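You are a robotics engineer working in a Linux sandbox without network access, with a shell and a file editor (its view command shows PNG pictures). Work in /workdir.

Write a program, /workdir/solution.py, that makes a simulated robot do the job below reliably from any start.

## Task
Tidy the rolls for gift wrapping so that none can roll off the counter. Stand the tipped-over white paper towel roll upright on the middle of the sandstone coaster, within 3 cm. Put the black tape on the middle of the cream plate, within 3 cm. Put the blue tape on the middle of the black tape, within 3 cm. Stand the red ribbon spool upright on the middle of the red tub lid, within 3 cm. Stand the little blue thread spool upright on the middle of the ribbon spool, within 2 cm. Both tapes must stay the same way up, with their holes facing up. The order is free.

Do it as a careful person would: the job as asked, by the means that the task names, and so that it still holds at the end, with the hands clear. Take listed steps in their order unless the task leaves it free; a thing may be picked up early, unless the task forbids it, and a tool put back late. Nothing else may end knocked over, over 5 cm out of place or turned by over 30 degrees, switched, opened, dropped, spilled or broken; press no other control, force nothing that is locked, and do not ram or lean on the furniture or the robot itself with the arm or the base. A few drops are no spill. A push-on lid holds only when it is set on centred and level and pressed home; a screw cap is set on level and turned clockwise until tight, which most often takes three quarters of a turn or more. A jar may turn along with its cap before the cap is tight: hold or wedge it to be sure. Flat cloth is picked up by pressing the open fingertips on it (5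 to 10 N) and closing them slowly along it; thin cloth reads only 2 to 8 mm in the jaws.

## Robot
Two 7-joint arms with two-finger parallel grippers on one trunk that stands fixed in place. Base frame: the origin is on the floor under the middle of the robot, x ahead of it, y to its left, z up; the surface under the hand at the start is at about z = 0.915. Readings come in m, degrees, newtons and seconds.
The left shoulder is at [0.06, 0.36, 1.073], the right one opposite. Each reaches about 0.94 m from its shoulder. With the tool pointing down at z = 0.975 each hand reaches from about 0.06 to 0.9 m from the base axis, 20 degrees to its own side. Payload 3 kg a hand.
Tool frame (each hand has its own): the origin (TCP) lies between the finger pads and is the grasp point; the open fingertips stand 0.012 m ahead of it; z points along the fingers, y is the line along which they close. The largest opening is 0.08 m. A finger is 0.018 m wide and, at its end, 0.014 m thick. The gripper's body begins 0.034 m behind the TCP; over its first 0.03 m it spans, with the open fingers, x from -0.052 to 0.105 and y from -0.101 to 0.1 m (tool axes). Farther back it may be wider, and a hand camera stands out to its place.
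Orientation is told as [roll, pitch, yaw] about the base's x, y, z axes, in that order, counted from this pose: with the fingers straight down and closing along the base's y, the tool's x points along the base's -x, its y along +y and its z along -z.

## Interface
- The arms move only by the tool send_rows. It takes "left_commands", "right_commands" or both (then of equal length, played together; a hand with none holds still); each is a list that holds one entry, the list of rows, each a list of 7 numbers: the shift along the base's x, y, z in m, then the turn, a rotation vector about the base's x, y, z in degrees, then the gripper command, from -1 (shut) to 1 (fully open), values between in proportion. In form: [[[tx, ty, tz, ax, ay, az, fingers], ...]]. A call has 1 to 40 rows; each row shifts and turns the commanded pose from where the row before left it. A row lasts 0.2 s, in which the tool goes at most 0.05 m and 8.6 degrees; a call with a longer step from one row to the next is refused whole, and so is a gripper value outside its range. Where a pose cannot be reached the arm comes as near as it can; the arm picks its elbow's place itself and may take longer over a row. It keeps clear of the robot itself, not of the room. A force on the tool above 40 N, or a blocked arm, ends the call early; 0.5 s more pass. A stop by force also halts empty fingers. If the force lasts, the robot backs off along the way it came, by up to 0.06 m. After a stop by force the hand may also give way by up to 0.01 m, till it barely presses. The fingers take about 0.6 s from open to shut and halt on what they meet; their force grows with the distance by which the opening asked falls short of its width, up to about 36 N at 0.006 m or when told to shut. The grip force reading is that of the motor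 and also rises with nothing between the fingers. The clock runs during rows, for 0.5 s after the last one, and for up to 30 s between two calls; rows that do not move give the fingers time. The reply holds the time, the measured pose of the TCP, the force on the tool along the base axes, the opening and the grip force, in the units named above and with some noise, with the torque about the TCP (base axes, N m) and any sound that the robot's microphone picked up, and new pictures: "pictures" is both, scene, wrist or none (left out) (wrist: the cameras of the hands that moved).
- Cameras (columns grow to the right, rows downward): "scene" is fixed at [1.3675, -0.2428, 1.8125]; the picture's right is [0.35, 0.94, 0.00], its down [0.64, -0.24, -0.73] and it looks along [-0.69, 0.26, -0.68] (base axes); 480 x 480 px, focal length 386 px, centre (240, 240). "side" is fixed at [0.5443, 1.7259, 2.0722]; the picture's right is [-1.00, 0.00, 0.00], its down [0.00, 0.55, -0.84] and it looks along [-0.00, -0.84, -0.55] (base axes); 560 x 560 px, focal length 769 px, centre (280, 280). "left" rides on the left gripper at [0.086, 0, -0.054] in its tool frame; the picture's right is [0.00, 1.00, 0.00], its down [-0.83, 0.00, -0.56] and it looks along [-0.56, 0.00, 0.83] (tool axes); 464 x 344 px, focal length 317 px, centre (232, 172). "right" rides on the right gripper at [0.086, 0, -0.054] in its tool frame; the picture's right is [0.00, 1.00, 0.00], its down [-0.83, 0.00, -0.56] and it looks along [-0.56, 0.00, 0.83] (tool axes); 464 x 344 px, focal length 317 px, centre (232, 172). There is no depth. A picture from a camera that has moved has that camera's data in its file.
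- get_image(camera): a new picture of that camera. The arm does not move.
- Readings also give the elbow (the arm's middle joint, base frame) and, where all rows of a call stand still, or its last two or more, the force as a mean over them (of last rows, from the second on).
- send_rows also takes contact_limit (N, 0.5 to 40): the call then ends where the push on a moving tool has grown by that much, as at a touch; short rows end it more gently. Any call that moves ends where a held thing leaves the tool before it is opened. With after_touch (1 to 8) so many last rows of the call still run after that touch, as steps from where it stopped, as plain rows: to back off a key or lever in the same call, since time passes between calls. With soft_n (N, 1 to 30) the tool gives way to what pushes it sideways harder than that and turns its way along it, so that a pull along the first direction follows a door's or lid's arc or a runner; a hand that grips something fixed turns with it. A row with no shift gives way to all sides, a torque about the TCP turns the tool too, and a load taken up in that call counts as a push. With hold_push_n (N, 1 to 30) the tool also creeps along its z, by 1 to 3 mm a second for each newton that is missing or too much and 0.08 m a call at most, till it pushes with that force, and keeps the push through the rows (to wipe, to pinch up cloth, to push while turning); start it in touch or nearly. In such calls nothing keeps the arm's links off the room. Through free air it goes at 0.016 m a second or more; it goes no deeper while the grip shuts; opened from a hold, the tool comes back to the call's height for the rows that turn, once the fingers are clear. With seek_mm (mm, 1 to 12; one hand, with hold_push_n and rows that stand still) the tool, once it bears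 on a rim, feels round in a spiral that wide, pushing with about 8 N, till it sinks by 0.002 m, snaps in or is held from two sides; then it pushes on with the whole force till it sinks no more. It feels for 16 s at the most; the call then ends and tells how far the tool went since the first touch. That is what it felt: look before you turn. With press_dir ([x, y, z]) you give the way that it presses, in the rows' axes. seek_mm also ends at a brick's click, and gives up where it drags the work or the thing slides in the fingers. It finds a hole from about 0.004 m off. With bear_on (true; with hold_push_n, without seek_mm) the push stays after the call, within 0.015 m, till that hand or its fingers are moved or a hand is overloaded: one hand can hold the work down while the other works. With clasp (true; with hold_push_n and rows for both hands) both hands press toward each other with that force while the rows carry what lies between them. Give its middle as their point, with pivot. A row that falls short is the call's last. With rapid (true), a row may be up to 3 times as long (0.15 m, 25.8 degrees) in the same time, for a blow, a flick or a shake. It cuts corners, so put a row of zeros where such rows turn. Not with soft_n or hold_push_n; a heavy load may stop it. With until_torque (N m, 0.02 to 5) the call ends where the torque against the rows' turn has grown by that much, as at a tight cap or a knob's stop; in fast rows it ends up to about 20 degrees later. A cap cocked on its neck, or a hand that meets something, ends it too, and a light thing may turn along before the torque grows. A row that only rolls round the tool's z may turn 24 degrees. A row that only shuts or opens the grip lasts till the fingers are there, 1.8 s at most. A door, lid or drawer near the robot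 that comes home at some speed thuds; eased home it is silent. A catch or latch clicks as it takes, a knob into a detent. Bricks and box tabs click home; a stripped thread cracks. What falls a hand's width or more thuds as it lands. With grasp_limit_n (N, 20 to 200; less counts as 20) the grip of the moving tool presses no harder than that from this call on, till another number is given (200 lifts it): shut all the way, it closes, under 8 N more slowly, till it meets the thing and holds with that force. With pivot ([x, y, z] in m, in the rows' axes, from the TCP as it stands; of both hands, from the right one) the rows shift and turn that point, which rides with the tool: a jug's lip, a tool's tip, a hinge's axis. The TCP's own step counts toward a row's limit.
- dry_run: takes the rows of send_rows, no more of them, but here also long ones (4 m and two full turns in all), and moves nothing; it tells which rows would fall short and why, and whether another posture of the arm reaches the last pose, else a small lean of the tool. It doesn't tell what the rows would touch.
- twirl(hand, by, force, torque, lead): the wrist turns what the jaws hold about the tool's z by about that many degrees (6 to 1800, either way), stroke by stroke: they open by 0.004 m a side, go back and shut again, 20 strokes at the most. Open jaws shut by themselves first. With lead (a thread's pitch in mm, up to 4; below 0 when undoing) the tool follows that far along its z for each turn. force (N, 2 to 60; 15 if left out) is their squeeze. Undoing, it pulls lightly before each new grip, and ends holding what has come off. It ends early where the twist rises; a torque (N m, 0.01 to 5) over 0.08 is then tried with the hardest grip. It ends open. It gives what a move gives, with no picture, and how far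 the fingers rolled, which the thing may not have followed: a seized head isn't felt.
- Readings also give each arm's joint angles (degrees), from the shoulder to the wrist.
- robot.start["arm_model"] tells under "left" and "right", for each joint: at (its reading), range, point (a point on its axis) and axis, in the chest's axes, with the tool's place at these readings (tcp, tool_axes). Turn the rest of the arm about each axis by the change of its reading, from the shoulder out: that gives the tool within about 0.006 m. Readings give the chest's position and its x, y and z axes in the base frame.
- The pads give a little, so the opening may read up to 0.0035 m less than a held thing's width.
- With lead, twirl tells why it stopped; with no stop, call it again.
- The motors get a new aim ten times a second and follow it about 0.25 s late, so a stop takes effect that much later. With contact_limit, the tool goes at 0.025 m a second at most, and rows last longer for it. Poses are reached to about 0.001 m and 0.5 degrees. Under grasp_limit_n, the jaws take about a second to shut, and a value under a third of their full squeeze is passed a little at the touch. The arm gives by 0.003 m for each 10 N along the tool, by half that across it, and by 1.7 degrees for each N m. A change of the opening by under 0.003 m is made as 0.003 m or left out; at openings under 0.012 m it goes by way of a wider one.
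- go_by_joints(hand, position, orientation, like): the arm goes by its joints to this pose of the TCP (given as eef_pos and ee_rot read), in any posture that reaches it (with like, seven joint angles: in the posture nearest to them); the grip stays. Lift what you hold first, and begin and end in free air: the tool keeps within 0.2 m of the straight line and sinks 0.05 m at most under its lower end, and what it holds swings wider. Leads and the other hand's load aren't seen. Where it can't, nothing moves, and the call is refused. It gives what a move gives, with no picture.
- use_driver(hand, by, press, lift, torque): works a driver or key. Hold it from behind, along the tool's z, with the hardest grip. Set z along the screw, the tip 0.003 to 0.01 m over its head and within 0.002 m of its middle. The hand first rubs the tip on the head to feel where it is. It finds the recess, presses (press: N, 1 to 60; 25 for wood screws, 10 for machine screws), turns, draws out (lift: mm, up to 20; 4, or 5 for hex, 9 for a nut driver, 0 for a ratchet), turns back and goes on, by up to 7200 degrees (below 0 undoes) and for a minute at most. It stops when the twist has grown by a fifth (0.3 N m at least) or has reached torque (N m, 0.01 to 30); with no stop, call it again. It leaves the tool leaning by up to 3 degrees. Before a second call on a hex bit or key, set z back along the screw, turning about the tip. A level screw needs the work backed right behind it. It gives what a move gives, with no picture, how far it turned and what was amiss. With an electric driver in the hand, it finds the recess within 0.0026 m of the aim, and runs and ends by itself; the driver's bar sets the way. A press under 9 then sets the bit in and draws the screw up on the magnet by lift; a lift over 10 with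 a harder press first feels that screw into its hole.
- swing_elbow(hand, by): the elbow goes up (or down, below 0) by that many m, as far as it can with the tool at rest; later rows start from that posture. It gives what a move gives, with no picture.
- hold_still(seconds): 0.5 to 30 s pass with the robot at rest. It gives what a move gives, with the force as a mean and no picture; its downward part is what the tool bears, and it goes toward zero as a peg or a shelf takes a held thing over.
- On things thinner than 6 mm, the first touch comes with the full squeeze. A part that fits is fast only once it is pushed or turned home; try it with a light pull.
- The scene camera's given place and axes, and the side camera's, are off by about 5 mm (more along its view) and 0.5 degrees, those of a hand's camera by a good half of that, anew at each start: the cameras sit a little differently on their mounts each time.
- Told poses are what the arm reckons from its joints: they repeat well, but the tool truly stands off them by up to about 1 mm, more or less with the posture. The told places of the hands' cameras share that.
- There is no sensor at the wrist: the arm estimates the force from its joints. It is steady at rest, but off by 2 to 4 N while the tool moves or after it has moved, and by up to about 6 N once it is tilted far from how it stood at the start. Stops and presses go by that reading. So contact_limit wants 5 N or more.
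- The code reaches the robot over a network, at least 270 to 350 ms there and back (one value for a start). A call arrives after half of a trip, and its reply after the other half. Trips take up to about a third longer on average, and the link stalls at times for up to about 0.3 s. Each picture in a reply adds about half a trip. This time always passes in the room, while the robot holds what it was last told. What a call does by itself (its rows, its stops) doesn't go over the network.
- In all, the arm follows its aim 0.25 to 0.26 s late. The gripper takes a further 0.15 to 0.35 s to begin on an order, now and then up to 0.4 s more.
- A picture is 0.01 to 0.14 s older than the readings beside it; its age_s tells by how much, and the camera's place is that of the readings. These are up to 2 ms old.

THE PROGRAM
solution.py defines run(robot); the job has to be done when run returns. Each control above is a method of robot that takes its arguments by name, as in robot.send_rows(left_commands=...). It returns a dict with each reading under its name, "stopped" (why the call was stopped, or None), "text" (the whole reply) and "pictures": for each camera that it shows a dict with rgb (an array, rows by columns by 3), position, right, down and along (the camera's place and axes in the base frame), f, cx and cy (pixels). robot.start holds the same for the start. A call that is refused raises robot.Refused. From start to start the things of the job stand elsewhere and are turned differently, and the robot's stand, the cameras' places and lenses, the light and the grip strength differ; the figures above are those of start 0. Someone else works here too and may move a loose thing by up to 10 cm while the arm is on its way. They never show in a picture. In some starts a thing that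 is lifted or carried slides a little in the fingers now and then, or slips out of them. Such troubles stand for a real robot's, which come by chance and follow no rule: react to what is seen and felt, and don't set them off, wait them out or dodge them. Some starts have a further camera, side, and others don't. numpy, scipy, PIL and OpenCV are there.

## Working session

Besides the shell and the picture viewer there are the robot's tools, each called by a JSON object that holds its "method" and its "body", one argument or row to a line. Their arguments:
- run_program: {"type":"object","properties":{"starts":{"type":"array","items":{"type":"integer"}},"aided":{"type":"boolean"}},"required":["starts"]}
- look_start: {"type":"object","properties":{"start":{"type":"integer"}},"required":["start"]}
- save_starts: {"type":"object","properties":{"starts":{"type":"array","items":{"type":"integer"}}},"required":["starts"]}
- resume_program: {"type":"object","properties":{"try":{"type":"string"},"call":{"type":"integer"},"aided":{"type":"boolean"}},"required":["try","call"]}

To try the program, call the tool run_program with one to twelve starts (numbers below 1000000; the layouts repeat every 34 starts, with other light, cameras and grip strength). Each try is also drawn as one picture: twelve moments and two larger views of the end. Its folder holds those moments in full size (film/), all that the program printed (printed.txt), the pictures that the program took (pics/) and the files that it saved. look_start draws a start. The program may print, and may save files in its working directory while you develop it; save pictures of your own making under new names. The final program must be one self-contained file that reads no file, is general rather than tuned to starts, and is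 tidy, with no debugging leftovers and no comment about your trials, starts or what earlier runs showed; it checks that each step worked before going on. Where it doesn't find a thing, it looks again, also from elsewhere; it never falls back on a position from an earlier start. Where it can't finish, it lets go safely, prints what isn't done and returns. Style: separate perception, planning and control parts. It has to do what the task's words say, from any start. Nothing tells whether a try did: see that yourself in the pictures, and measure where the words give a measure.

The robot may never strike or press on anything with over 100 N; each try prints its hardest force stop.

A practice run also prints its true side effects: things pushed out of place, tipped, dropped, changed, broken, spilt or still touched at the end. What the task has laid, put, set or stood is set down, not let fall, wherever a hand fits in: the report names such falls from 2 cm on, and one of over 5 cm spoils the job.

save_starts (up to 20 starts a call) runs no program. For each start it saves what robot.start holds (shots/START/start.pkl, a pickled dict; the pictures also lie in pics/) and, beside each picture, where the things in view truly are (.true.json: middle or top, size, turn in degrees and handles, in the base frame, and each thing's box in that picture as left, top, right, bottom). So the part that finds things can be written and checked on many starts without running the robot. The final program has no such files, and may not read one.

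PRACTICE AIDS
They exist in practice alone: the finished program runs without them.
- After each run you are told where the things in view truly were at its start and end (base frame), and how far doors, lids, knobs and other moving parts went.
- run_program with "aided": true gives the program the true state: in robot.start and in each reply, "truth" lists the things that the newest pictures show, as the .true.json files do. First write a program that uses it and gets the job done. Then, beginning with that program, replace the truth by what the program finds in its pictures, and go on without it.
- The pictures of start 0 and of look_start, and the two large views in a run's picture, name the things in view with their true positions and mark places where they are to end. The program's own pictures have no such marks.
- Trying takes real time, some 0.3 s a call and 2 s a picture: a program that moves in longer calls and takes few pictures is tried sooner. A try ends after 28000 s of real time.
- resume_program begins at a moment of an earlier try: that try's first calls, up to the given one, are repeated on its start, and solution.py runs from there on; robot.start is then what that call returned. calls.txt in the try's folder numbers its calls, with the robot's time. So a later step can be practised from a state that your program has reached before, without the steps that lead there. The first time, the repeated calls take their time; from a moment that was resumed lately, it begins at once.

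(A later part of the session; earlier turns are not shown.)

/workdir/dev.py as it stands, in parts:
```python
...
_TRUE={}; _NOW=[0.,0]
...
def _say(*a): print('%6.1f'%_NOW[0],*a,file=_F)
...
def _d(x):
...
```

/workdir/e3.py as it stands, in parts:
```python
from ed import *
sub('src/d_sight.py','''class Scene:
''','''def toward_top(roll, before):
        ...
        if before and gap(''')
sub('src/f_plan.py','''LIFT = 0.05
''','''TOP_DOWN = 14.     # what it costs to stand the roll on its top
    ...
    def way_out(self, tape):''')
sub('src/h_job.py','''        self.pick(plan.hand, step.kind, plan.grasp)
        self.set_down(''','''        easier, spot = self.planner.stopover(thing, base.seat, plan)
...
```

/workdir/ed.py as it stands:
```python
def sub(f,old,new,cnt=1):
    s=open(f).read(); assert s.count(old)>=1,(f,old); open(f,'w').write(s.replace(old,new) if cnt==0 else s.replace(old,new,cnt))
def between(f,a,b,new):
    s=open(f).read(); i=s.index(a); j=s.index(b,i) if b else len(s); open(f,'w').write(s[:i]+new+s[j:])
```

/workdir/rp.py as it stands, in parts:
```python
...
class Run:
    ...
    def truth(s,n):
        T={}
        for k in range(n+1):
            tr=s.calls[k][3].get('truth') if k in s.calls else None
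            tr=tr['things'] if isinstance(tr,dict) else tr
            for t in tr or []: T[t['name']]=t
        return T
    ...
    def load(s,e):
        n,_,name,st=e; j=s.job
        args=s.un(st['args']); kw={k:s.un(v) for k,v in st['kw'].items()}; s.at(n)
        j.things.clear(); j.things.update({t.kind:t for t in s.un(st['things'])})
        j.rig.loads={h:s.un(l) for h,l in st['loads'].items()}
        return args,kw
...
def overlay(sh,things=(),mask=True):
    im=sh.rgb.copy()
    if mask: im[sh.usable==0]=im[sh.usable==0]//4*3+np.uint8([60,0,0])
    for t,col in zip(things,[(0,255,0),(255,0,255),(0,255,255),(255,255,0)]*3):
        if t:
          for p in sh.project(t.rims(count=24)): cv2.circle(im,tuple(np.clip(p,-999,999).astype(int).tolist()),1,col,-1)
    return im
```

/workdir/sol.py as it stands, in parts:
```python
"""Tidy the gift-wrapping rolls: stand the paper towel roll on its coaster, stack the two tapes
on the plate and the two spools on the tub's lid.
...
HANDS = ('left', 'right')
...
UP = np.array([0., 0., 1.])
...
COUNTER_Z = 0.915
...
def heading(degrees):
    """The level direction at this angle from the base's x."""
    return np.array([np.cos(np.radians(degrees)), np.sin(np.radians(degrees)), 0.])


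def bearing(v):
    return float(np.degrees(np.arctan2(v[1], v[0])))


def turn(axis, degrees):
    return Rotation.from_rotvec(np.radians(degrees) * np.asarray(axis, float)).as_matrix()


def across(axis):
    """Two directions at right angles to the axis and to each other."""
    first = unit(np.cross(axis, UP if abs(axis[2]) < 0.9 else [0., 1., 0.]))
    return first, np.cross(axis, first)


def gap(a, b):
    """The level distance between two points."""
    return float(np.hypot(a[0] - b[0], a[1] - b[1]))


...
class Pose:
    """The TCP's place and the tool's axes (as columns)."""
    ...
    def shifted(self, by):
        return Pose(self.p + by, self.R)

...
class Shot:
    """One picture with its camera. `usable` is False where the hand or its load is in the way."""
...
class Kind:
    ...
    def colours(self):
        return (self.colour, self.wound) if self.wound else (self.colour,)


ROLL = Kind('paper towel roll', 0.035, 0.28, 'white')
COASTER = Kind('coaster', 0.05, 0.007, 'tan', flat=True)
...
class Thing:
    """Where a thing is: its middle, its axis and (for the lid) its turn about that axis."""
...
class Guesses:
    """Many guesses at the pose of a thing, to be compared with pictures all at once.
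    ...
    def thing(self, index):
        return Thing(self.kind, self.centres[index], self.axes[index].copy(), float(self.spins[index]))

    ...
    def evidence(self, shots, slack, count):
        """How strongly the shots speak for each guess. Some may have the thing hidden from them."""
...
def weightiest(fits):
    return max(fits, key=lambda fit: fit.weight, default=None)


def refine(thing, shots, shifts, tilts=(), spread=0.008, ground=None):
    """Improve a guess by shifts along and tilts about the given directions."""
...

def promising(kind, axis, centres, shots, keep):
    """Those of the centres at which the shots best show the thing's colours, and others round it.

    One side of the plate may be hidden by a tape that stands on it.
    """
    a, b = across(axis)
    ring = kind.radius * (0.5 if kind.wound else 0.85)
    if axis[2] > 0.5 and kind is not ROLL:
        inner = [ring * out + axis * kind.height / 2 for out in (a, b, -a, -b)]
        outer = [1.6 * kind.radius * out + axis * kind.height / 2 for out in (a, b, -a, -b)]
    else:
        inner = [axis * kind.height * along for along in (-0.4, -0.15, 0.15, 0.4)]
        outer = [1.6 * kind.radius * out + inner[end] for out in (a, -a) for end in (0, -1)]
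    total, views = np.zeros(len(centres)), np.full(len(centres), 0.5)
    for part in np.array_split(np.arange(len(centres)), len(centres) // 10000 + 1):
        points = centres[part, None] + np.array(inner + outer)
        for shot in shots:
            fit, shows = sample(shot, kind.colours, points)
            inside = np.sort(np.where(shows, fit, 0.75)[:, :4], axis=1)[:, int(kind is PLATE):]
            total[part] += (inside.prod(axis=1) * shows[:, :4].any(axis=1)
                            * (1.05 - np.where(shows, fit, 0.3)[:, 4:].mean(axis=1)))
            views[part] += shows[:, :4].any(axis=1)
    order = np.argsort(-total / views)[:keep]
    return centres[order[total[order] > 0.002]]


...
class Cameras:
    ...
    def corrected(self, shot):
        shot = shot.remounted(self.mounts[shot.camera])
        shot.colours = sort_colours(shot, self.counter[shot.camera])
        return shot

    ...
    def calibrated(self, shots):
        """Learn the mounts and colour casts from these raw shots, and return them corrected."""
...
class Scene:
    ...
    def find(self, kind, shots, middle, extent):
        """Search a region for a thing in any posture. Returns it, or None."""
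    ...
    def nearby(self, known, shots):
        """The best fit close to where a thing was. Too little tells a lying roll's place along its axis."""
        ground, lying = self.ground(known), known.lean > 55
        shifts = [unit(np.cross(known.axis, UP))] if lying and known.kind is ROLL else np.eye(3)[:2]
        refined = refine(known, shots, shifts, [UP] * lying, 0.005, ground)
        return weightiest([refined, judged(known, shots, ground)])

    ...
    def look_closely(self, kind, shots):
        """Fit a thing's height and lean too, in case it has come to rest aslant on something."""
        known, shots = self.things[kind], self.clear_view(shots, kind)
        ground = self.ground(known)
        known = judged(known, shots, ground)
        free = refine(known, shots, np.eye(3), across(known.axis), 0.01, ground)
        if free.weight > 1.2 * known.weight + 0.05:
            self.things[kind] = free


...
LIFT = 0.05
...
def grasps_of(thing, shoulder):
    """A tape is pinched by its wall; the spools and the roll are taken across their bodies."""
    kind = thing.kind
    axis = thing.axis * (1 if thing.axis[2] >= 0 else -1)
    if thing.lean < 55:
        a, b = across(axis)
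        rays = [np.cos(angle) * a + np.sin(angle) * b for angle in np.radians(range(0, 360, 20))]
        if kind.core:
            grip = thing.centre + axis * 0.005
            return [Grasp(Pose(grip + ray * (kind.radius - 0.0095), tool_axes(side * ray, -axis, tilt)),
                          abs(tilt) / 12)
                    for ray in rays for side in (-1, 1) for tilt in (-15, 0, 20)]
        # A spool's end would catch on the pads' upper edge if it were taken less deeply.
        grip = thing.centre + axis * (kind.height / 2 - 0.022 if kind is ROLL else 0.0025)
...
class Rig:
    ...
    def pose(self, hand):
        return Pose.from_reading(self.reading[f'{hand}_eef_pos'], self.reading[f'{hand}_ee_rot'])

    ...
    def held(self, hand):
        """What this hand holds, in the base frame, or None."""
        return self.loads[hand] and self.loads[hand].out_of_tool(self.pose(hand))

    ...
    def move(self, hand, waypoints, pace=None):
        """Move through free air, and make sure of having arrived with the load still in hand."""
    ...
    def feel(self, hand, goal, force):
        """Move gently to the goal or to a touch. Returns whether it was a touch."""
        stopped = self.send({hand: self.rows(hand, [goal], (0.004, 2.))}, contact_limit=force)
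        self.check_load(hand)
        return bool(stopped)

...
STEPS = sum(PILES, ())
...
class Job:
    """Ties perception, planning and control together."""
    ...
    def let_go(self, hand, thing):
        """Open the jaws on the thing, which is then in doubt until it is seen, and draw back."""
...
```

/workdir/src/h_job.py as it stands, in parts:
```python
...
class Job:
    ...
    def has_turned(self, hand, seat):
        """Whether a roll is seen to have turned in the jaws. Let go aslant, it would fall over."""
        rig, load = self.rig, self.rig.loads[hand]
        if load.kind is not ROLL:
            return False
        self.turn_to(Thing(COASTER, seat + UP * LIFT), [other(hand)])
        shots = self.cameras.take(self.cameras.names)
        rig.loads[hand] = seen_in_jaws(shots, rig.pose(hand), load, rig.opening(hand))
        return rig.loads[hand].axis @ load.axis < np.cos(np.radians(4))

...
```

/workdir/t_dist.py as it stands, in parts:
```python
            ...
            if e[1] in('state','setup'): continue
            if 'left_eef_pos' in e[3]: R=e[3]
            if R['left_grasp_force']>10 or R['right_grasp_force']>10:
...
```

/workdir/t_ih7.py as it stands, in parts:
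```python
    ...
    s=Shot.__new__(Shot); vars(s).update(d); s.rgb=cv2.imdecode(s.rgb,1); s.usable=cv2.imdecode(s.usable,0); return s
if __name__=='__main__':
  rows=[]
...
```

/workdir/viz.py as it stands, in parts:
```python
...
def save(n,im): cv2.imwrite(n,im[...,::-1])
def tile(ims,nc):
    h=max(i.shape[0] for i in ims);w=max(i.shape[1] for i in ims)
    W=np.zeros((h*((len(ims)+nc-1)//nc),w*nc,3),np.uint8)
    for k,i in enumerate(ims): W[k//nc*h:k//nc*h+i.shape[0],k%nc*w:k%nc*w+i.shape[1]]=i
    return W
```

```bash
cd /workdir && python3 - <<'E'
from ed import *
sub('src/h_job.py',"Thing(COASTER, seat + UP * LIFT)","Thing(COASTER, seat)")
E
sh build.sh dev
cat > t_lean.py <<'E'
from rp import *
import json
def pic(f):
    j=json.load(open(f[:-4]+'.json')); j['rgb']=np.ascontiguousarray(cv2.imread(f)[...,::-1]); return j
def raw(n):
    f=glob.glob(f'runs/020_start215/pics/{n:03d}_*.png')[0]; c=os.path.basename(f)[4:-4]; s=Shot(c,pic(f)); s.n=n
    if c in HANDS: s.usable[255:,:115]=0; s.usable[255:,-115:]=0
    return s
r=Run('019',181); j=r.job; j.rig.loads=dict.fromkeys(HANDS)
j.cameras.calibrated([raw(n) for n in (3,4,7,8,10,12,14,15,18,19,21,22,25,26,31,32)])
sh=lambda *ns:[j.cameras.corrected(raw(n)) for n in ns]
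def d(t): return t and f'{t.centre} lean {t.lean:.0f} b {bearing(t.axis):.0f} q {t.quality:.2f} w {t.weight:.2f}'
sc=j.scene; sc.things[COASTER]=Thing(COASTER,np.array([.612,-.293,.9185]))
if __name__=='__main__':
  ims=[]
  for group in ((246,248),(264,266,268),(300,302),(321,323)):
    sc.things[ROLL]=Thing(ROLL,np.array([.612,-.293,1.062]))
    S=sh(*group); f=sc.find(ROLL,S,sc.things[ROLL].centre,0.16 if len(S)<3 else .32); print(group,'find',d(f))
    if f: sc.look_closely(ROLL,S); print('  close',d(sc.things[ROLL]))
    ims+=[overlay(s,[f,sc.things[ROLL]]) for s in S[:2]]
    if group[0]==246:
        k=sc.things[ROLL]; A=sh(256); print('  near',d(sc.nearby(k,A))); ims.append(overlay(A[0],[k])); ims.append(np.dstack([A[0].colours['white']]*3))
  save('v.png',tile(ims,4))
E
python3 t_lean.py
```

```text
(246, 248) find [ 0.697 -0.138  0.95 ] lean 90 b 43 q 0.54 w 0.36
  close [ 0.697 -0.138  0.95 ] lean 90 b 43 q 0.54 w 0.36
  near [ 0.694 -0.135  0.95 ] lean 90 b 45 q 0.41 w 0.26
(264, 266, 268) find [ 0.696 -0.139  0.95 ] lean 90 b 43 q 0.61 w 0.52
  close [ 0.693 -0.149  0.979] lean 83 b 42 q 0.70 w 0.81
(300, 302) find [ 0.718 -0.179  0.95 ] lean 90 b 24 q 0.56 w 0.38
  close [ 0.718 -0.179  0.95 ] lean 90 b 24 q 0.56 w 0.38
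(321, 323) find [ 0.718 -0.179  0.95 ] lean 90 b 24 q 0.56 w 0.38
  close [ 0.718 -0.179  0.95 ] lean 90 b 24 q 0.56 w 0.38
```

View /workdir/v.png

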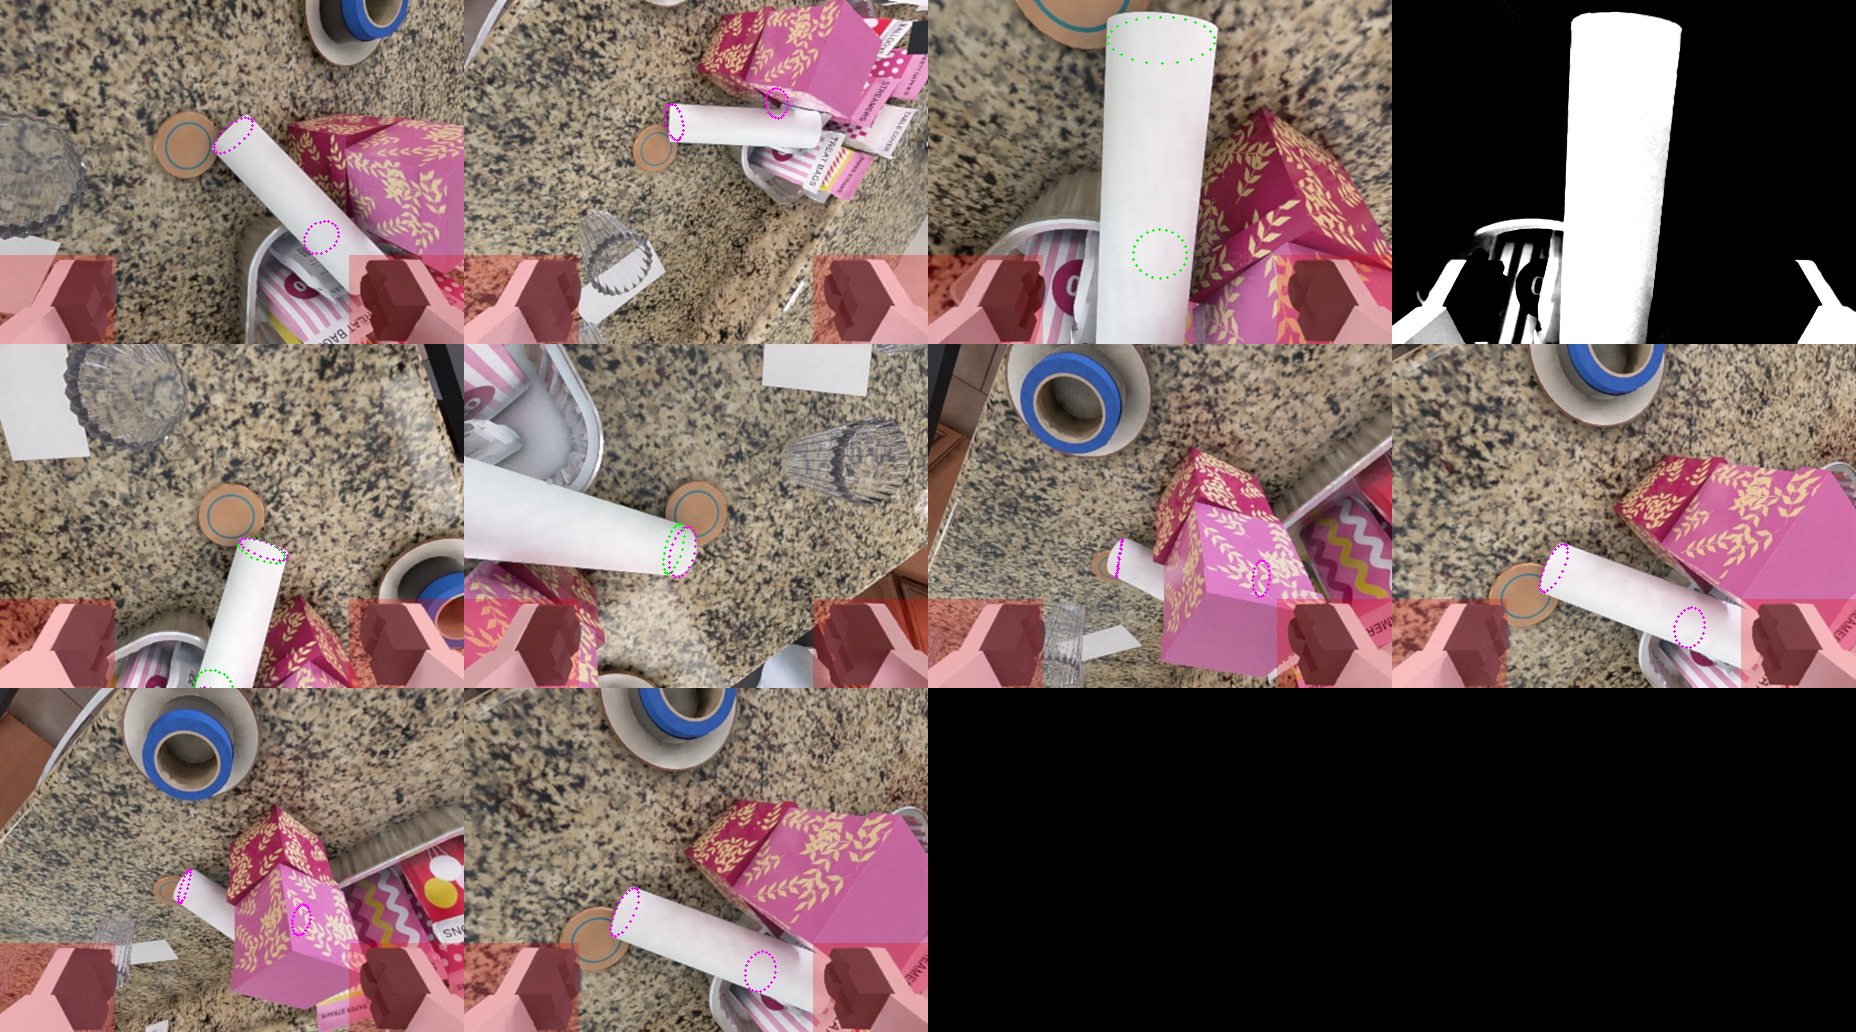

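```bash
cd /workdir && python3 - <<'E'
from ed import *
sub('src/c_things.py','def promising(','''def propped(roll, shots):
    """The best guess at a roll that has an end on the counter where this one has, but leans on something."""
    axes = np.array([np.cos(rise) * heading(angle) + np.sin(rise) * UP
                     for rise in np.radians(range(4, 80, 4)) for angle in range(0, 360, 4)])
    raised = UP * (COUNTER_Z + ROLL.radius * np.sqrt(1 - axes[:, 2:] ** 2)) + axes * ROLL.height / 2
    ends = [(roll.centre + side * roll.axis * ROLL.height / 2) * [1, 1, 0] for side in (-1, 1)]
    guesses = Guesses(ROLL, np.concatenate([end + raised for end in ends]), np.r_[axes, axes])
    return guesses.thing(np.argmax(guesses.evidence(shots, 0.012, 16)))


def promising(''')
sub('src/d_sight.py','''        free = refine(known, shots, np.eye(3), across(known.axis), 0.01, ground)
''','''        guesses = [known, propped(known, shots)] if kind is ROLL else [known]
        free = weightiest([refine(guess, shots, np.eye(3), across(guess.axis), 0.01, ground)
                           for guess in guesses])
''')
E
sh build.sh dev; awk 'length>110' sol.py; python3 t_lean.py; grep -h "look_closely paper\|find paper" runs/01*/log.txt | wc -l;  grep -l "look_closely paper" runs/0*/log.txt
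```

```text
(246, 248) find [ 0.697 -0.138  0.95 ] lean 90 b 43 q 0.54 w 0.36
  close [ 0.682 -0.168  1.026] lean 56 b 37 q 0.95 w 1.20
  near [ 0.682 -0.167  1.026] lean 56 b 38 q 0.84 w 0.59
(264, 266, 268) find [ 0.696 -0.139  0.95 ] lean 90 b 43 q 0.61 w 0.52
  close [ 0.683 -0.166  1.023] lean 56 b 38 q 0.99 w 1.80
(300, 302) find [ 0.718 -0.179  0.95 ] lean 90 b 24 q 0.56 w 0.38
  close [ 0.684 -0.166  1.021] lean 57 b 37 q 0.72 w 0.68
(321, 323) find [ 0.718 -0.179  0.95 ] lean 90 b 24 q 0.56 w 0.38
  close [ 0.684 -0.166  1.02 ] lean 57 b 37 q 0.74 w 0.74
107
runs/008_start23/log.txt
runs/008_start25/log.txt
runs/008_start29/log.txt
runs/008_start30/log.txt
runs/009_start23/log.txt
runs/009_start32/log.txt
runs/017_start133/log.txt
runs/018_start148/log.txt
runs/019_start171/log.txt
runs/019_start176/log.txt
runs/019_start179/log.txt
runs/019_start191/log.txt
runs/019_start197/log.txt
runs/019_start199/log.txt
```

```bash
cd /workdir && python3 - <<'E'
from ed import *
sub('src/f_plan.py',"""    if thing.lean < 55:
        a, b = across(axis)""","""    if thing.lean < (30 if kind is ROLL else 55):
        a, b = across(axis)""")
E
sh build.sh dev
cat > t_lc.py <<'E'
from rp import *
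for d in sorted(glob.glob('runs/0*_start*')):
    run,st=os.path.basename(d).split('_start')
    if not os.path.exists(d+'/log.txt') or 'look_closely paper' not in open(d+'/log.txt').read(): continue
    r=Run(run,st)
    for e in r.states:
        if e[2]=='look_closely' and e[3]['args'][0][1]==ROLL.name:
            (kind,shots),_=r.load(e); k=r.job.things[ROLL]; r.job.scene.look_closely(kind,shots); f=r.job.things[ROLL]; T=r.truth(e[0])['paper towel roll']
            print(run,st,len(shots),'true',T['tilt'],'before %.0f'%k.lean,(1000*(k.centre-T['centre'])).round(),'after %.0f'%f.lean,(1000*(f.centre-T['centre'])).round())
E
python3 t_lc.py
cat > inject.py <<'E'

# ---- fault injection ----
PILES=PILES[2:]; STEPS=sum(PILES,())
def _inject():
    pick,set_down=Job.pick,Job.set_down; n=[0,0]
    def rnd(self): return np.random.default_rng(int(abs(self.rig.robot.start['left_eef_pos'][0])*1e5)+sum(n))
    def p(self,hand,kind,grasp):
        pick(self,hand,kind,grasp)
        if not n[0]:
            n[0]=1; a=rnd(self).choice([-14,-8,8,14]); T=turn([0,1,0],a); L=self.rig.loads[hand]
            self.rig.loads[hand]=replace(L,centre=T@L.centre,axis=T@L.axis); _say('INJECT turn',a)
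    def s(self,hand,seat):
        _say('TRUE before set_down',_TRUE['paper towel roll'],_d(self.rig.held(hand)))
        if not n[1] and gap(seat,self.things[COASTER].centre)<0.02:
            n[1]=1; held=self.rig.held(hand); pose=self.rig.pose(hand)
            b=bearing(np.array([0.75,0.,0])-seat)+rnd(self).uniform(-50,50); _say('INJECT fall toward',b)
            T=turn(np.cross(UP,heading(b)),19); foot=held.centre-UP*0.14
            self.rig.move(hand,[Pose(foot+T@(pose.p-foot)+0.012*UP,T@pose.R)],self.rig.CAREFUL)
            self.rig.feel(hand,self.rig.pose(hand).shifted(-0.06*UP),6)
            return self.let_go(hand,Thing(ROLL,seat+0.14*UP))
        set_down(self,hand,seat)
    Job.pick,Job.set_down=p,s
_inject()
E
cat sol.py dev.py inject.py > solution.py
```

```text
008 23 2 true 90 before 90 [32. -8. -1.] after 88 [ 1. -1.  0.]
008 25 2 true 90 before 90 [ 0. -1. -1.] after 90 [ 0. -1. -1.]
008 29 2 true 180 before 0 [-2. -1.  0.] after 0 [-2. -1.  0.]
008 30 2 true 90 before 90 [-0. -0. -1.] after 90 [-0. -0. -1.]
008 30 2 true 90 before 90 [-0. -1. -1.] after 90 [-0. -1. -1.]
008 30 2 true 180 before 0 [-1. -0.  0.] after 0 [-1. -0.  0.]
009 23 2 true 90 before 90 [ 1. -1. -1.] after 90 [ 1. -1. -1.]
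009 23 2 true 0 before 0 [-0.  0.  0.] after 0 [-0.  0.  0.]
009 32 2 true 90 before 90 [ 1.  1. -1.] after 90 [ 1.  1. -1.]
017 133 2 true 90 before 90 [-0.  1. -1.] after 90 [-0.  1. -1.]
018 148 2 true 90 before 90 [ 2. -1. -1.] after 90 [ 2. -1. -1.]
019 171 2 true 0 before 0 [-0.  0.  0.] after 0 [-0.  0.  0.]
019 171 2 true 0 before 0 [-1. -3.  0.] after 0 [-1. -3.  0.]
019 176 2 true 0 before 0 [-2. -2.  0.] after 0 [-2. -2.  0.]
019 179 2 true 0 before 0 [-2.  0.  0.] after 0 [-2.  0.  0.]
019 191 2 true 0 before 0 [-4.  1.  0.] after 0 [-4.  1.  0.]
019 197 2 true 0 before 0 [-3. -1.  0.] after 0 [-3. -1.  0.]
019 199 2 true 0 before 0 [-1.  1.  0.] after 0 [-1.  1.  0.]
```

{"method": "run_program", "body": {
  "starts": [11,3,5,9,13,17,20,26],
  "aided": true
}}

```text
start 11: the program ran to its end; ended at 276 s after 126 calls; force stops 0; side effects: none; picture: runs/029_start11/film.png
truly, at the start (base frame, m): paper towel roll middle [0.819, -0.478, 0.951], turned 76.0 degrees; sandstone coaster middle [0.617, -0.292, 0.918], turned 129.0 degrees; duct tape middle [0.371, -0.238, 0.939], turned -38.0 degrees; side plate middle [0.394, -0.016, 0.924], turned -176.0 degrees; masking tape middle [0.514, 0.204, 0.927], turned 92.0 degrees; ribbon spool middle [0.401, 0.396, 0.935], turned -132.0 degrees; food tub lid middle [0.849, 0.493, 1.013], turned 46.0 degrees; thread spool middle [0.518, 0.449, 0.931], turned 1.0 degrees; gift box lid middle [0.642, -0.041, 1.174], turned -72.0 degrees; pink gift box middle [0.642, -0.041, 1.118], turned -72.0 degrees; gift box lid middle [0.638, -0.045, 1.038], turned -81.0 degrees; pink gift box middle [0.638, -0.045, 0.981], turned -81.0 degrees; cake candles pack middle [0.806, -0.09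, 1.008], turned -84.0 degrees; treat bags pack middle [0.855, -0.12, 1.02], turned -76.0 degrees; balloons pack middle [0.82, 0.17, 1.024], turned -100.0 degrees; streamers pack middle [0.857, 0.04, 1.036], turned -90.0 degrees
truly, at the end (base frame, m): paper towel roll middle [0.614, -0.29, 1.062], turned -173.0 degrees; sandstone coaster middle [0.617, -0.292, 0.918], turned 129.0 degrees; duct tape middle [0.371, -0.238, 0.939], turned -38.0 degrees; side plate middle [0.394, -0.016, 0.924], turned -176.0 degrees; masking tape middle [0.514, 0.204, 0.927], turned 92.0 degrees; ribbon spool middle [0.401, 0.396, 0.935], turned -132.0 degrees; food tub lid middle [0.849, 0.493, 1.013], turned 46.0 degrees; thread spool middle [0.518, 0.449, 0.931], turned 1.0 degrees; ribbed tumbler middle [0.6, -0.488, 0.989], turned -14.0 degrees
Done: the paper towel roll upright on the middle of the coaster

start 3: the program ran to its end; ended at 364 s after 167 calls; force stops 0; side effects: none; picture: runs/029_start3/film.png
truly, at the start (base frame, m): paper towel roll middle [0.919, -0.428, 0.951], turned 76.0 degrees; sandstone coaster middle [0.724, -0.242, 0.918], turned 3.0 degrees; duct tape middle [0.539, -0.339, 0.939], turned 128.0 degrees; side plate middle [0.5, 0.067, 0.924], turned 91.0 degrees; masking tape middle [0.661, 0.25, 0.927], turned 179.0 degrees; ribbon spool middle [0.589, 0.524, 0.935], turned 69.0 degrees; food tub lid middle [0.902, 0.519, 1.013], turned 112.0 degrees; thread spool middle [0.502, 0.456, 0.931], turned -28.0 degrees; gift box lid middle [0.742, 0.009, 1.174], turned -72.0 degrees; pink gift box middle [0.742, 0.009, 1.118], turned -72.0 degrees; gift box lid middle [0.738, 0.005, 1.038], turned -81.0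 degrees; ribbed tumbler middle [0.7, -0.438, 0.989], turned -14.0 degrees; pink gift box middle [0.738, 0.005, 0.981], turned -81.0 degrees; cake candles pack middle [0.906, -0.04, 1.008], turned -84.0 degrees; treat bags pack middle [0.955, -0.07, 1.02], turned -76.0 degrees; paper straws pack middle [1.02, -0.055, 1.041], turned -94.0 degrees
truly, at the end (base frame, m): paper towel roll middle [0.727, -0.245, 1.062], turned -128.0 degrees; sandstone coaster middle [0.724, -0.242, 0.918], turned 3.0 degrees; duct tape middle [0.539, -0.339, 0.939], turned 128.0 degrees; side plate middle [0.5, 0.067, 0.924], turned 91.0 degrees; masking tape middle [0.661, 0.25, 0.927], turned 179.0 degrees; ribbon spool middle [0.589, 0.524, 0.935], turned 69.0 degrees; food tub lid middle [0.902, 0.519, 1.013], turned 112.0 degrees; thread spool middle [0.502, 0.456, 0.931], turned -28.0 degrees; ribbed tumbler middle [0.455, -0.735, 1.001], turned -47.0 degrees
Done: the paper towel roll upright on the middle of the coaster

start 5: the program ran to its end; ended at 335 s after 140 calls; force stops 0; side effects: none; picture: runs/029_start5/film.png
truly, at the start (base frame, m): paper towel roll middle [0.819, -0.478, 0.951], turned 76.0 degrees; sandstone coaster middle [0.515, -0.194, 0.918], turned -167.0 degrees; duct tape middle [0.404, -0.334, 0.939], turned -91.0 degrees; side plate middle [0.404, 0.061, 0.924], turned 136.0 degrees; masking tape middle [0.641, 0.2, 0.927], turned 84.0 degrees; ribbon spool middle [0.473, 0.379, 0.935], turned 175.0 degrees; food tub lid middle [0.719, 0.434, 1.013], turned -145.0 degrees; thread spool middle [0.327, 0.398, 0.931], turned -22.0 degrees; gift box lid middle [0.642, -0.041, 1.174], turned -72.0 degrees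; pink gift box middle [0.642, -0.041, 1.118], turned -72.0 degrees; gift box lid middle [0.638, -0.045, 1.038], turned -81.0 degrees; pink gift box middle [0.638, -0.045, 0.981], turned -81.0 degrees; food tub middle [0.719, 0.434, 0.961], turned -145.0 degrees; cake candles pack middle [0.806, -0.09, 1.008], turned -84.0 degrees; balloons pack middle [0.82, 0.17, 1.024], turned -100.0 degrees; ribbed tumbler middle [0.6, -0.488, 0.989], turned -14.0 degrees
truly, at the end (base frame, m): paper towel roll middle [0.512, -0.194, 1.062], turned -24.0 degrees; sandstone coaster middle [0.513, -0.195, 0.918], turned -167.0 degrees; duct tape middle [0.404, -0.334, 0.939], turned -91.0 degrees; side plate middle [0.401, 0.061, 0.924], turned 136.0 degrees; masking tape middle [0.641, 0.2, 0.927], turned 84.0 degrees; ribbon spool middle [0.473, 0.379, 0.935], turned 175.0 degrees; food tub lid middle [0.719, 0.434, 1.013], turned -145.0 degrees; thread spool middle [0.327, 0.398, 0.931], turned -22.0 degrees; ribbed tumbler middle [0.6, -0.488, 0.989], turned -14.0 degrees
171 s: there is no way to move the paper towel roll
201 s: there is no way to move the paper towel roll
Done: the paper towel roll upright on the middle of the coaster

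start 9: the program ran to its end; ended at 349 s after 152 calls; force stops 0; side effects: none; picture: runs/029_start9/film.png
truly, at the start (base frame, m): paper towel roll middle [0.819, -0.478, 0.951], turned 76.0 degrees; sandstone coaster middle [0.643, -0.316, 0.918], turned -130.0 degrees; duct tape middle [0.417, -0.271, 0.939], turned 0.0 degrees; side plate middle [0.41, -0.021, 0.924], turned -28.0 degrees; masking tape middle [0.61, 0.219, 0.927], turned -169.0 degrees; ribbon spool middle [0.419, 0.448, 0.935], turned 84.0 degrees; food tub lid middle [0.857, 0.405, 1.013], turned -47.0 degrees; thread spool middle [0.483, 0.373, 0.931], turned -17.0 degrees; gift box lid middle [0.642, -0.041, 1.174], turned -72.0 degrees; pink gift box middle [0.642, -0.041, 1.118], turned -72.0 degrees; gift box lid middle [0.638, -0.045, 1.038], turned -81.0 degrees; pink gift box middle [0.638, -0.045, 0.981], turned -81.0 degrees; cake candles pack middle [0.806, -0.09, 1.008], turned -84.0 degrees; ribbed tumbler middle [0.6, -0.488, 0.989], turned -14.0 degrees; treat bags pack middle [0.855, -0.12, 1.02], turned -76.0 degrees; balloons pack middle [0.82, 0.17, 1.024], turned -100.0 degrees
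truly, at the end (base frame, m): paper towel roll middle [0.64, -0.312, 1.062], turned -61.0 degrees; sandstone coaster middle [0.643, -0.316, 0.918], turned -130.0 degrees; duct tape middle [0.417, -0.271, 0.939], turned 0.0 degrees; side plate middle [0.41, -0.021, 0.924], turned -28.0 degrees; masking tape middle [0.61, 0.219, 0.927], turned -169.0 degrees; ribbon spool middle [0.419, 0.448, 0.935], turned 84.0 degrees; food tub lid middle [0.857, 0.405, 1.013], turned -47.0 degrees; thread spool middle [0.483, 0.373, 0.931], turned -17.0 degrees; ribbed tumbler middle [0.6, -0.488, 0.989], turned -14.0 degrees
218 s: the right hand did not arrive (out of reach)
Done: the paper towel roll upright on the middle of the coaster

start 13: the program ran to its end; ended at 252 s after 126 calls; force stops 0; side effects: none; picture: runs/029_start13/film.png
truly, at the start (base frame, m): paper towel roll middle [0.819, -0.478, 0.951], turned 76.0 degrees; sandstone coaster middle [0.627, -0.23, 0.918], turned 0.0 degrees; duct tape middle [0.402, -0.377, 0.939], turned -119.0 degrees; side plate middle [0.425, 0.007, 0.924], turned 155.0 degrees; masking tape middle [0.519, 0.306, 0.927], turned 2.0 degrees; ribbon spool middle [0.393, 0.5, 0.935], turned -23.0 degrees; food tub lid middle [0.842, 0.405, 1.013], turned -147.0 degrees; thread spool middle [0.394, 0.308, 0.931], turned -83.0 degrees; gift box lid middle [0.642, -0.041, 1.174], turned -72.0 degrees; pink gift box middle [0.642, -0.041, 1.118], turned -72.0 degrees; gift box lid middle [0.638, -0.045, 1.038], turned -81.0 degrees; pink gift box middle [0.638, -0.045, 0.981], turned -81.0 degrees; cake candles pack middle [0.806, -0.09, 1.008], turned -84.0 degrees; ribbed tumbler middle [0.6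, -0.488, 0.989], turned -14.0 degrees; treat bags pack middle [0.855, -0.12, 1.02], turned -76.0 degrees; balloons pack middle [0.82, 0.17, 1.024], turned -100.0 degrees
truly, at the end (base frame, m): paper towel roll middle [0.63, -0.235, 1.062], turned -15.0 degrees; sandstone coaster middle [0.627, -0.23, 0.918], turned 0.0 degrees; duct tape middle [0.402, -0.377, 0.939], turned -119.0 degrees; side plate middle [0.425, 0.007, 0.924], turned 155.0 degrees; masking tape middle [0.519, 0.306, 0.927], turned 2.0 degrees; ribbon spool middle [0.393, 0.5, 0.935], turned -23.0 degrees; food tub lid middle [0.842, 0.405, 1.013], turned -147.0 degrees; thread spool middle [0.394, 0.308, 0.931], turned -83.0 degrees; ribbed tumbler middle [0.6, -0.488, 0.989], turned -14.0 degrees
Done: the paper towel roll upright on the middle of the coaster

start 17: the program ran to its end; ended at 300 s after 149 calls; force stops 0; side effects: none; picture: runs/029_start17/film.png
truly, at the start (base frame, m): paper towel roll middle [0.919, -0.428, 0.951], turned 76.0 degrees; sandstone coaster middle [0.554, -0.336, 0.918], turned -63.0 degrees; duct tape middle [0.6, -0.16, 0.939], turned 80.0 degrees; side plate middle [0.499, 0.084, 0.924], turned -109.0 degrees; masking tape middle [0.731, 0.317, 0.927], turned 180.0 degrees; ribbon spool middle [0.439, 0.487, 0.935], turned -172.0 degrees; food tub lid middle [0.837, 0.504, 1.013], turned 41.0 degrees; thread spool middle [0.604, 0.414, 0.931], turned 27.0 degrees; gift box lid middle [0.742, 0.009, 1.174], turned -72.0 degrees; pink gift box middle [0.742, 0.009, 1.118], turned -72.0 degrees; gift box lid middle [0.738, 0.005, 1.038], turned -81.0 degrees; pink gift box middle [0.738, 0.005, 0.981], turned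 -81.0 degrees
truly, at the end (base frame, m): paper towel roll middle [0.553, -0.336, 1.062], turned 152.0 degrees; sandstone coaster middle [0.554, -0.336, 0.918], turned -63.0 degrees; duct tape middle [0.599, -0.159, 0.939], turned 81.0 degrees; side plate middle [0.499, 0.084, 0.924], turned -109.0 degrees; masking tape middle [0.731, 0.317, 0.927], turned 180.0 degrees; ribbon spool middle [0.439, 0.487, 0.935], turned -172.0 degrees; food tub lid middle [0.837, 0.504, 1.013], turned 41.0 degrees; thread spool middle [0.604, 0.414, 0.931], turned 27.0 degrees; ribbed tumbler middle [0.455, -0.735, 1.001], turned -47.0 degrees
120 s: the coaster cannot be reached with this grasp
123 s: there is no room for the paper towel roll
Done: the paper towel roll upright on the middle of the coaster

start 20: the program ran to its end; ended at 292 s after 153 calls; force stops 0; side effects: none; picture: runs/029_start20/film.png
truly, at the start (base frame, m): paper towel roll middle [0.869, -0.478, 0.951], turned 76.0 degrees; sandstone coaster middle [0.57, -0.199, 0.918], turned -52.0 degrees; duct tape middle [0.48, -0.424, 0.939], turned -90.0 degrees; side plate middle [0.449, 0.041, 0.924], turned -69.0 degrees; masking tape middle [0.668, 0.13, 0.927], turned 6.0 degrees; ribbon spool middle [0.636, 0.397, 0.935], turned -71.0 degrees; food tub lid middle [0.826, 0.425, 1.013], turned 11.0 degrees; thread spool middle [0.424, 0.419, 0.931], turned -104.0 degrees; gift box lid middle [0.692, -0.041, 1.174], turned -72.0 degrees; pink gift box middle [0.692, -0.041, 1.118], turned -72.0 degrees; gift box lid middle [0.688, -0.045, 1.038], turned -81.0 degrees; pink gift box middle [0.688, -0.045, 0.981], turned -81.0 degrees; ribbed tumbler middle [0.65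, -0.488, 0.989], turned -14.0 degrees; cake candles pack middle [0.856, -0.09, 1.008], turned -84.0 degrees; treat bags pack middle [0.905, -0.12, 1.02], turned -76.0 degrees
truly, at the end (base frame, m): paper towel roll middle [0.568, -0.196, 1.062], turned 44.0 degrees; sandstone coaster middle [0.57, -0.199, 0.918], turned -52.0 degrees; duct tape middle [0.48, -0.424, 0.939], turned -90.0 degrees; side plate middle [0.449, 0.041, 0.924], turned -69.0 degrees; masking tape middle [0.668, 0.13, 0.927], turned 6.0 degrees; ribbon spool middle [0.636, 0.397, 0.935], turned -71.0 degrees; food tub lid middle [0.826, 0.425, 1.013], turned 11.0 degrees; thread spool middle [0.424, 0.419, 0.931], turned -104.0 degrees
113 s: the coaster cannot be reached with this grasp
117 s: there is no room for the paper towel roll
Done: the paper towel roll upright on the middle of the coaster

start 26: the program ran to its end; ended at 281 s after 148 calls; force stops 0; side effects: none; picture: runs/029_start26/film.png
truly, at the start (base frame, m): paper towel roll middle [0.869, -0.378, 0.951], turned 76.0 degrees; sandstone coaster middle [0.56, -0.096, 0.918], turned -111.0 degrees; duct tape middle [0.402, -0.199, 0.939], turned 55.0 degrees; side plate middle [0.436, 0.109, 0.924], turned -9.0 degrees; masking tape middle [0.534, 0.383, 0.927], turned 150.0 degrees; ribbon spool middle [0.385, 0.411, 0.935], turned -135.0 degrees; food tub lid middle [0.771, 0.578, 1.013], turned -42.0 degrees; thread spool middle [0.384, 0.545, 0.931], turned -77.0 degrees; gift box lid middle [0.692, 0.059, 1.174], turned -72.0 degrees; pink gift box middle [0.692, 0.059, 1.118], turned -72.0 degrees; gift box lid middle [0.688, 0.055, 1.038], turned -81.0 degrees; pink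 gift box middle [0.688, 0.055, 0.981], turned -81.0 degrees; cake candles pack middle [0.856, 0.01, 1.008], turned -84.0 degrees; treat bags pack middle [0.905, -0.02, 1.02], turned -76.0 degrees; ribbed tumbler middle [0.65, -0.388, 0.989], turned -14.0 degrees; paper straws pack middle [0.97, -0.005, 1.041], turned -94.0 degrees
truly, at the end (base frame, m): paper towel roll middle [0.562, -0.101, 1.062], turned 17.0 degrees; sandstone coaster middle [0.56, -0.096, 0.918], turned -111.0 degrees; duct tape middle [0.402, -0.199, 0.939], turned 55.0 degrees; side plate middle [0.436, 0.109, 0.924], turned -9.0 degrees; masking tape middle [0.534, 0.383, 0.927], turned 150.0 degrees; ribbon spool middle [0.385, 0.411, 0.935], turned -135.0 degrees; food tub lid middle [0.771, 0.578, 1.013], turned -42.0 degrees; thread spool middle [0.384, 0.545, 0.931], turned -77.0 degrees; ribbed tumbler middle [0.405, -0.685, 1.001], turned -47.0 degrees
183 s: the paper towel roll is not where it was
Done: the paper towel roll upright on the middle of the coaster
```

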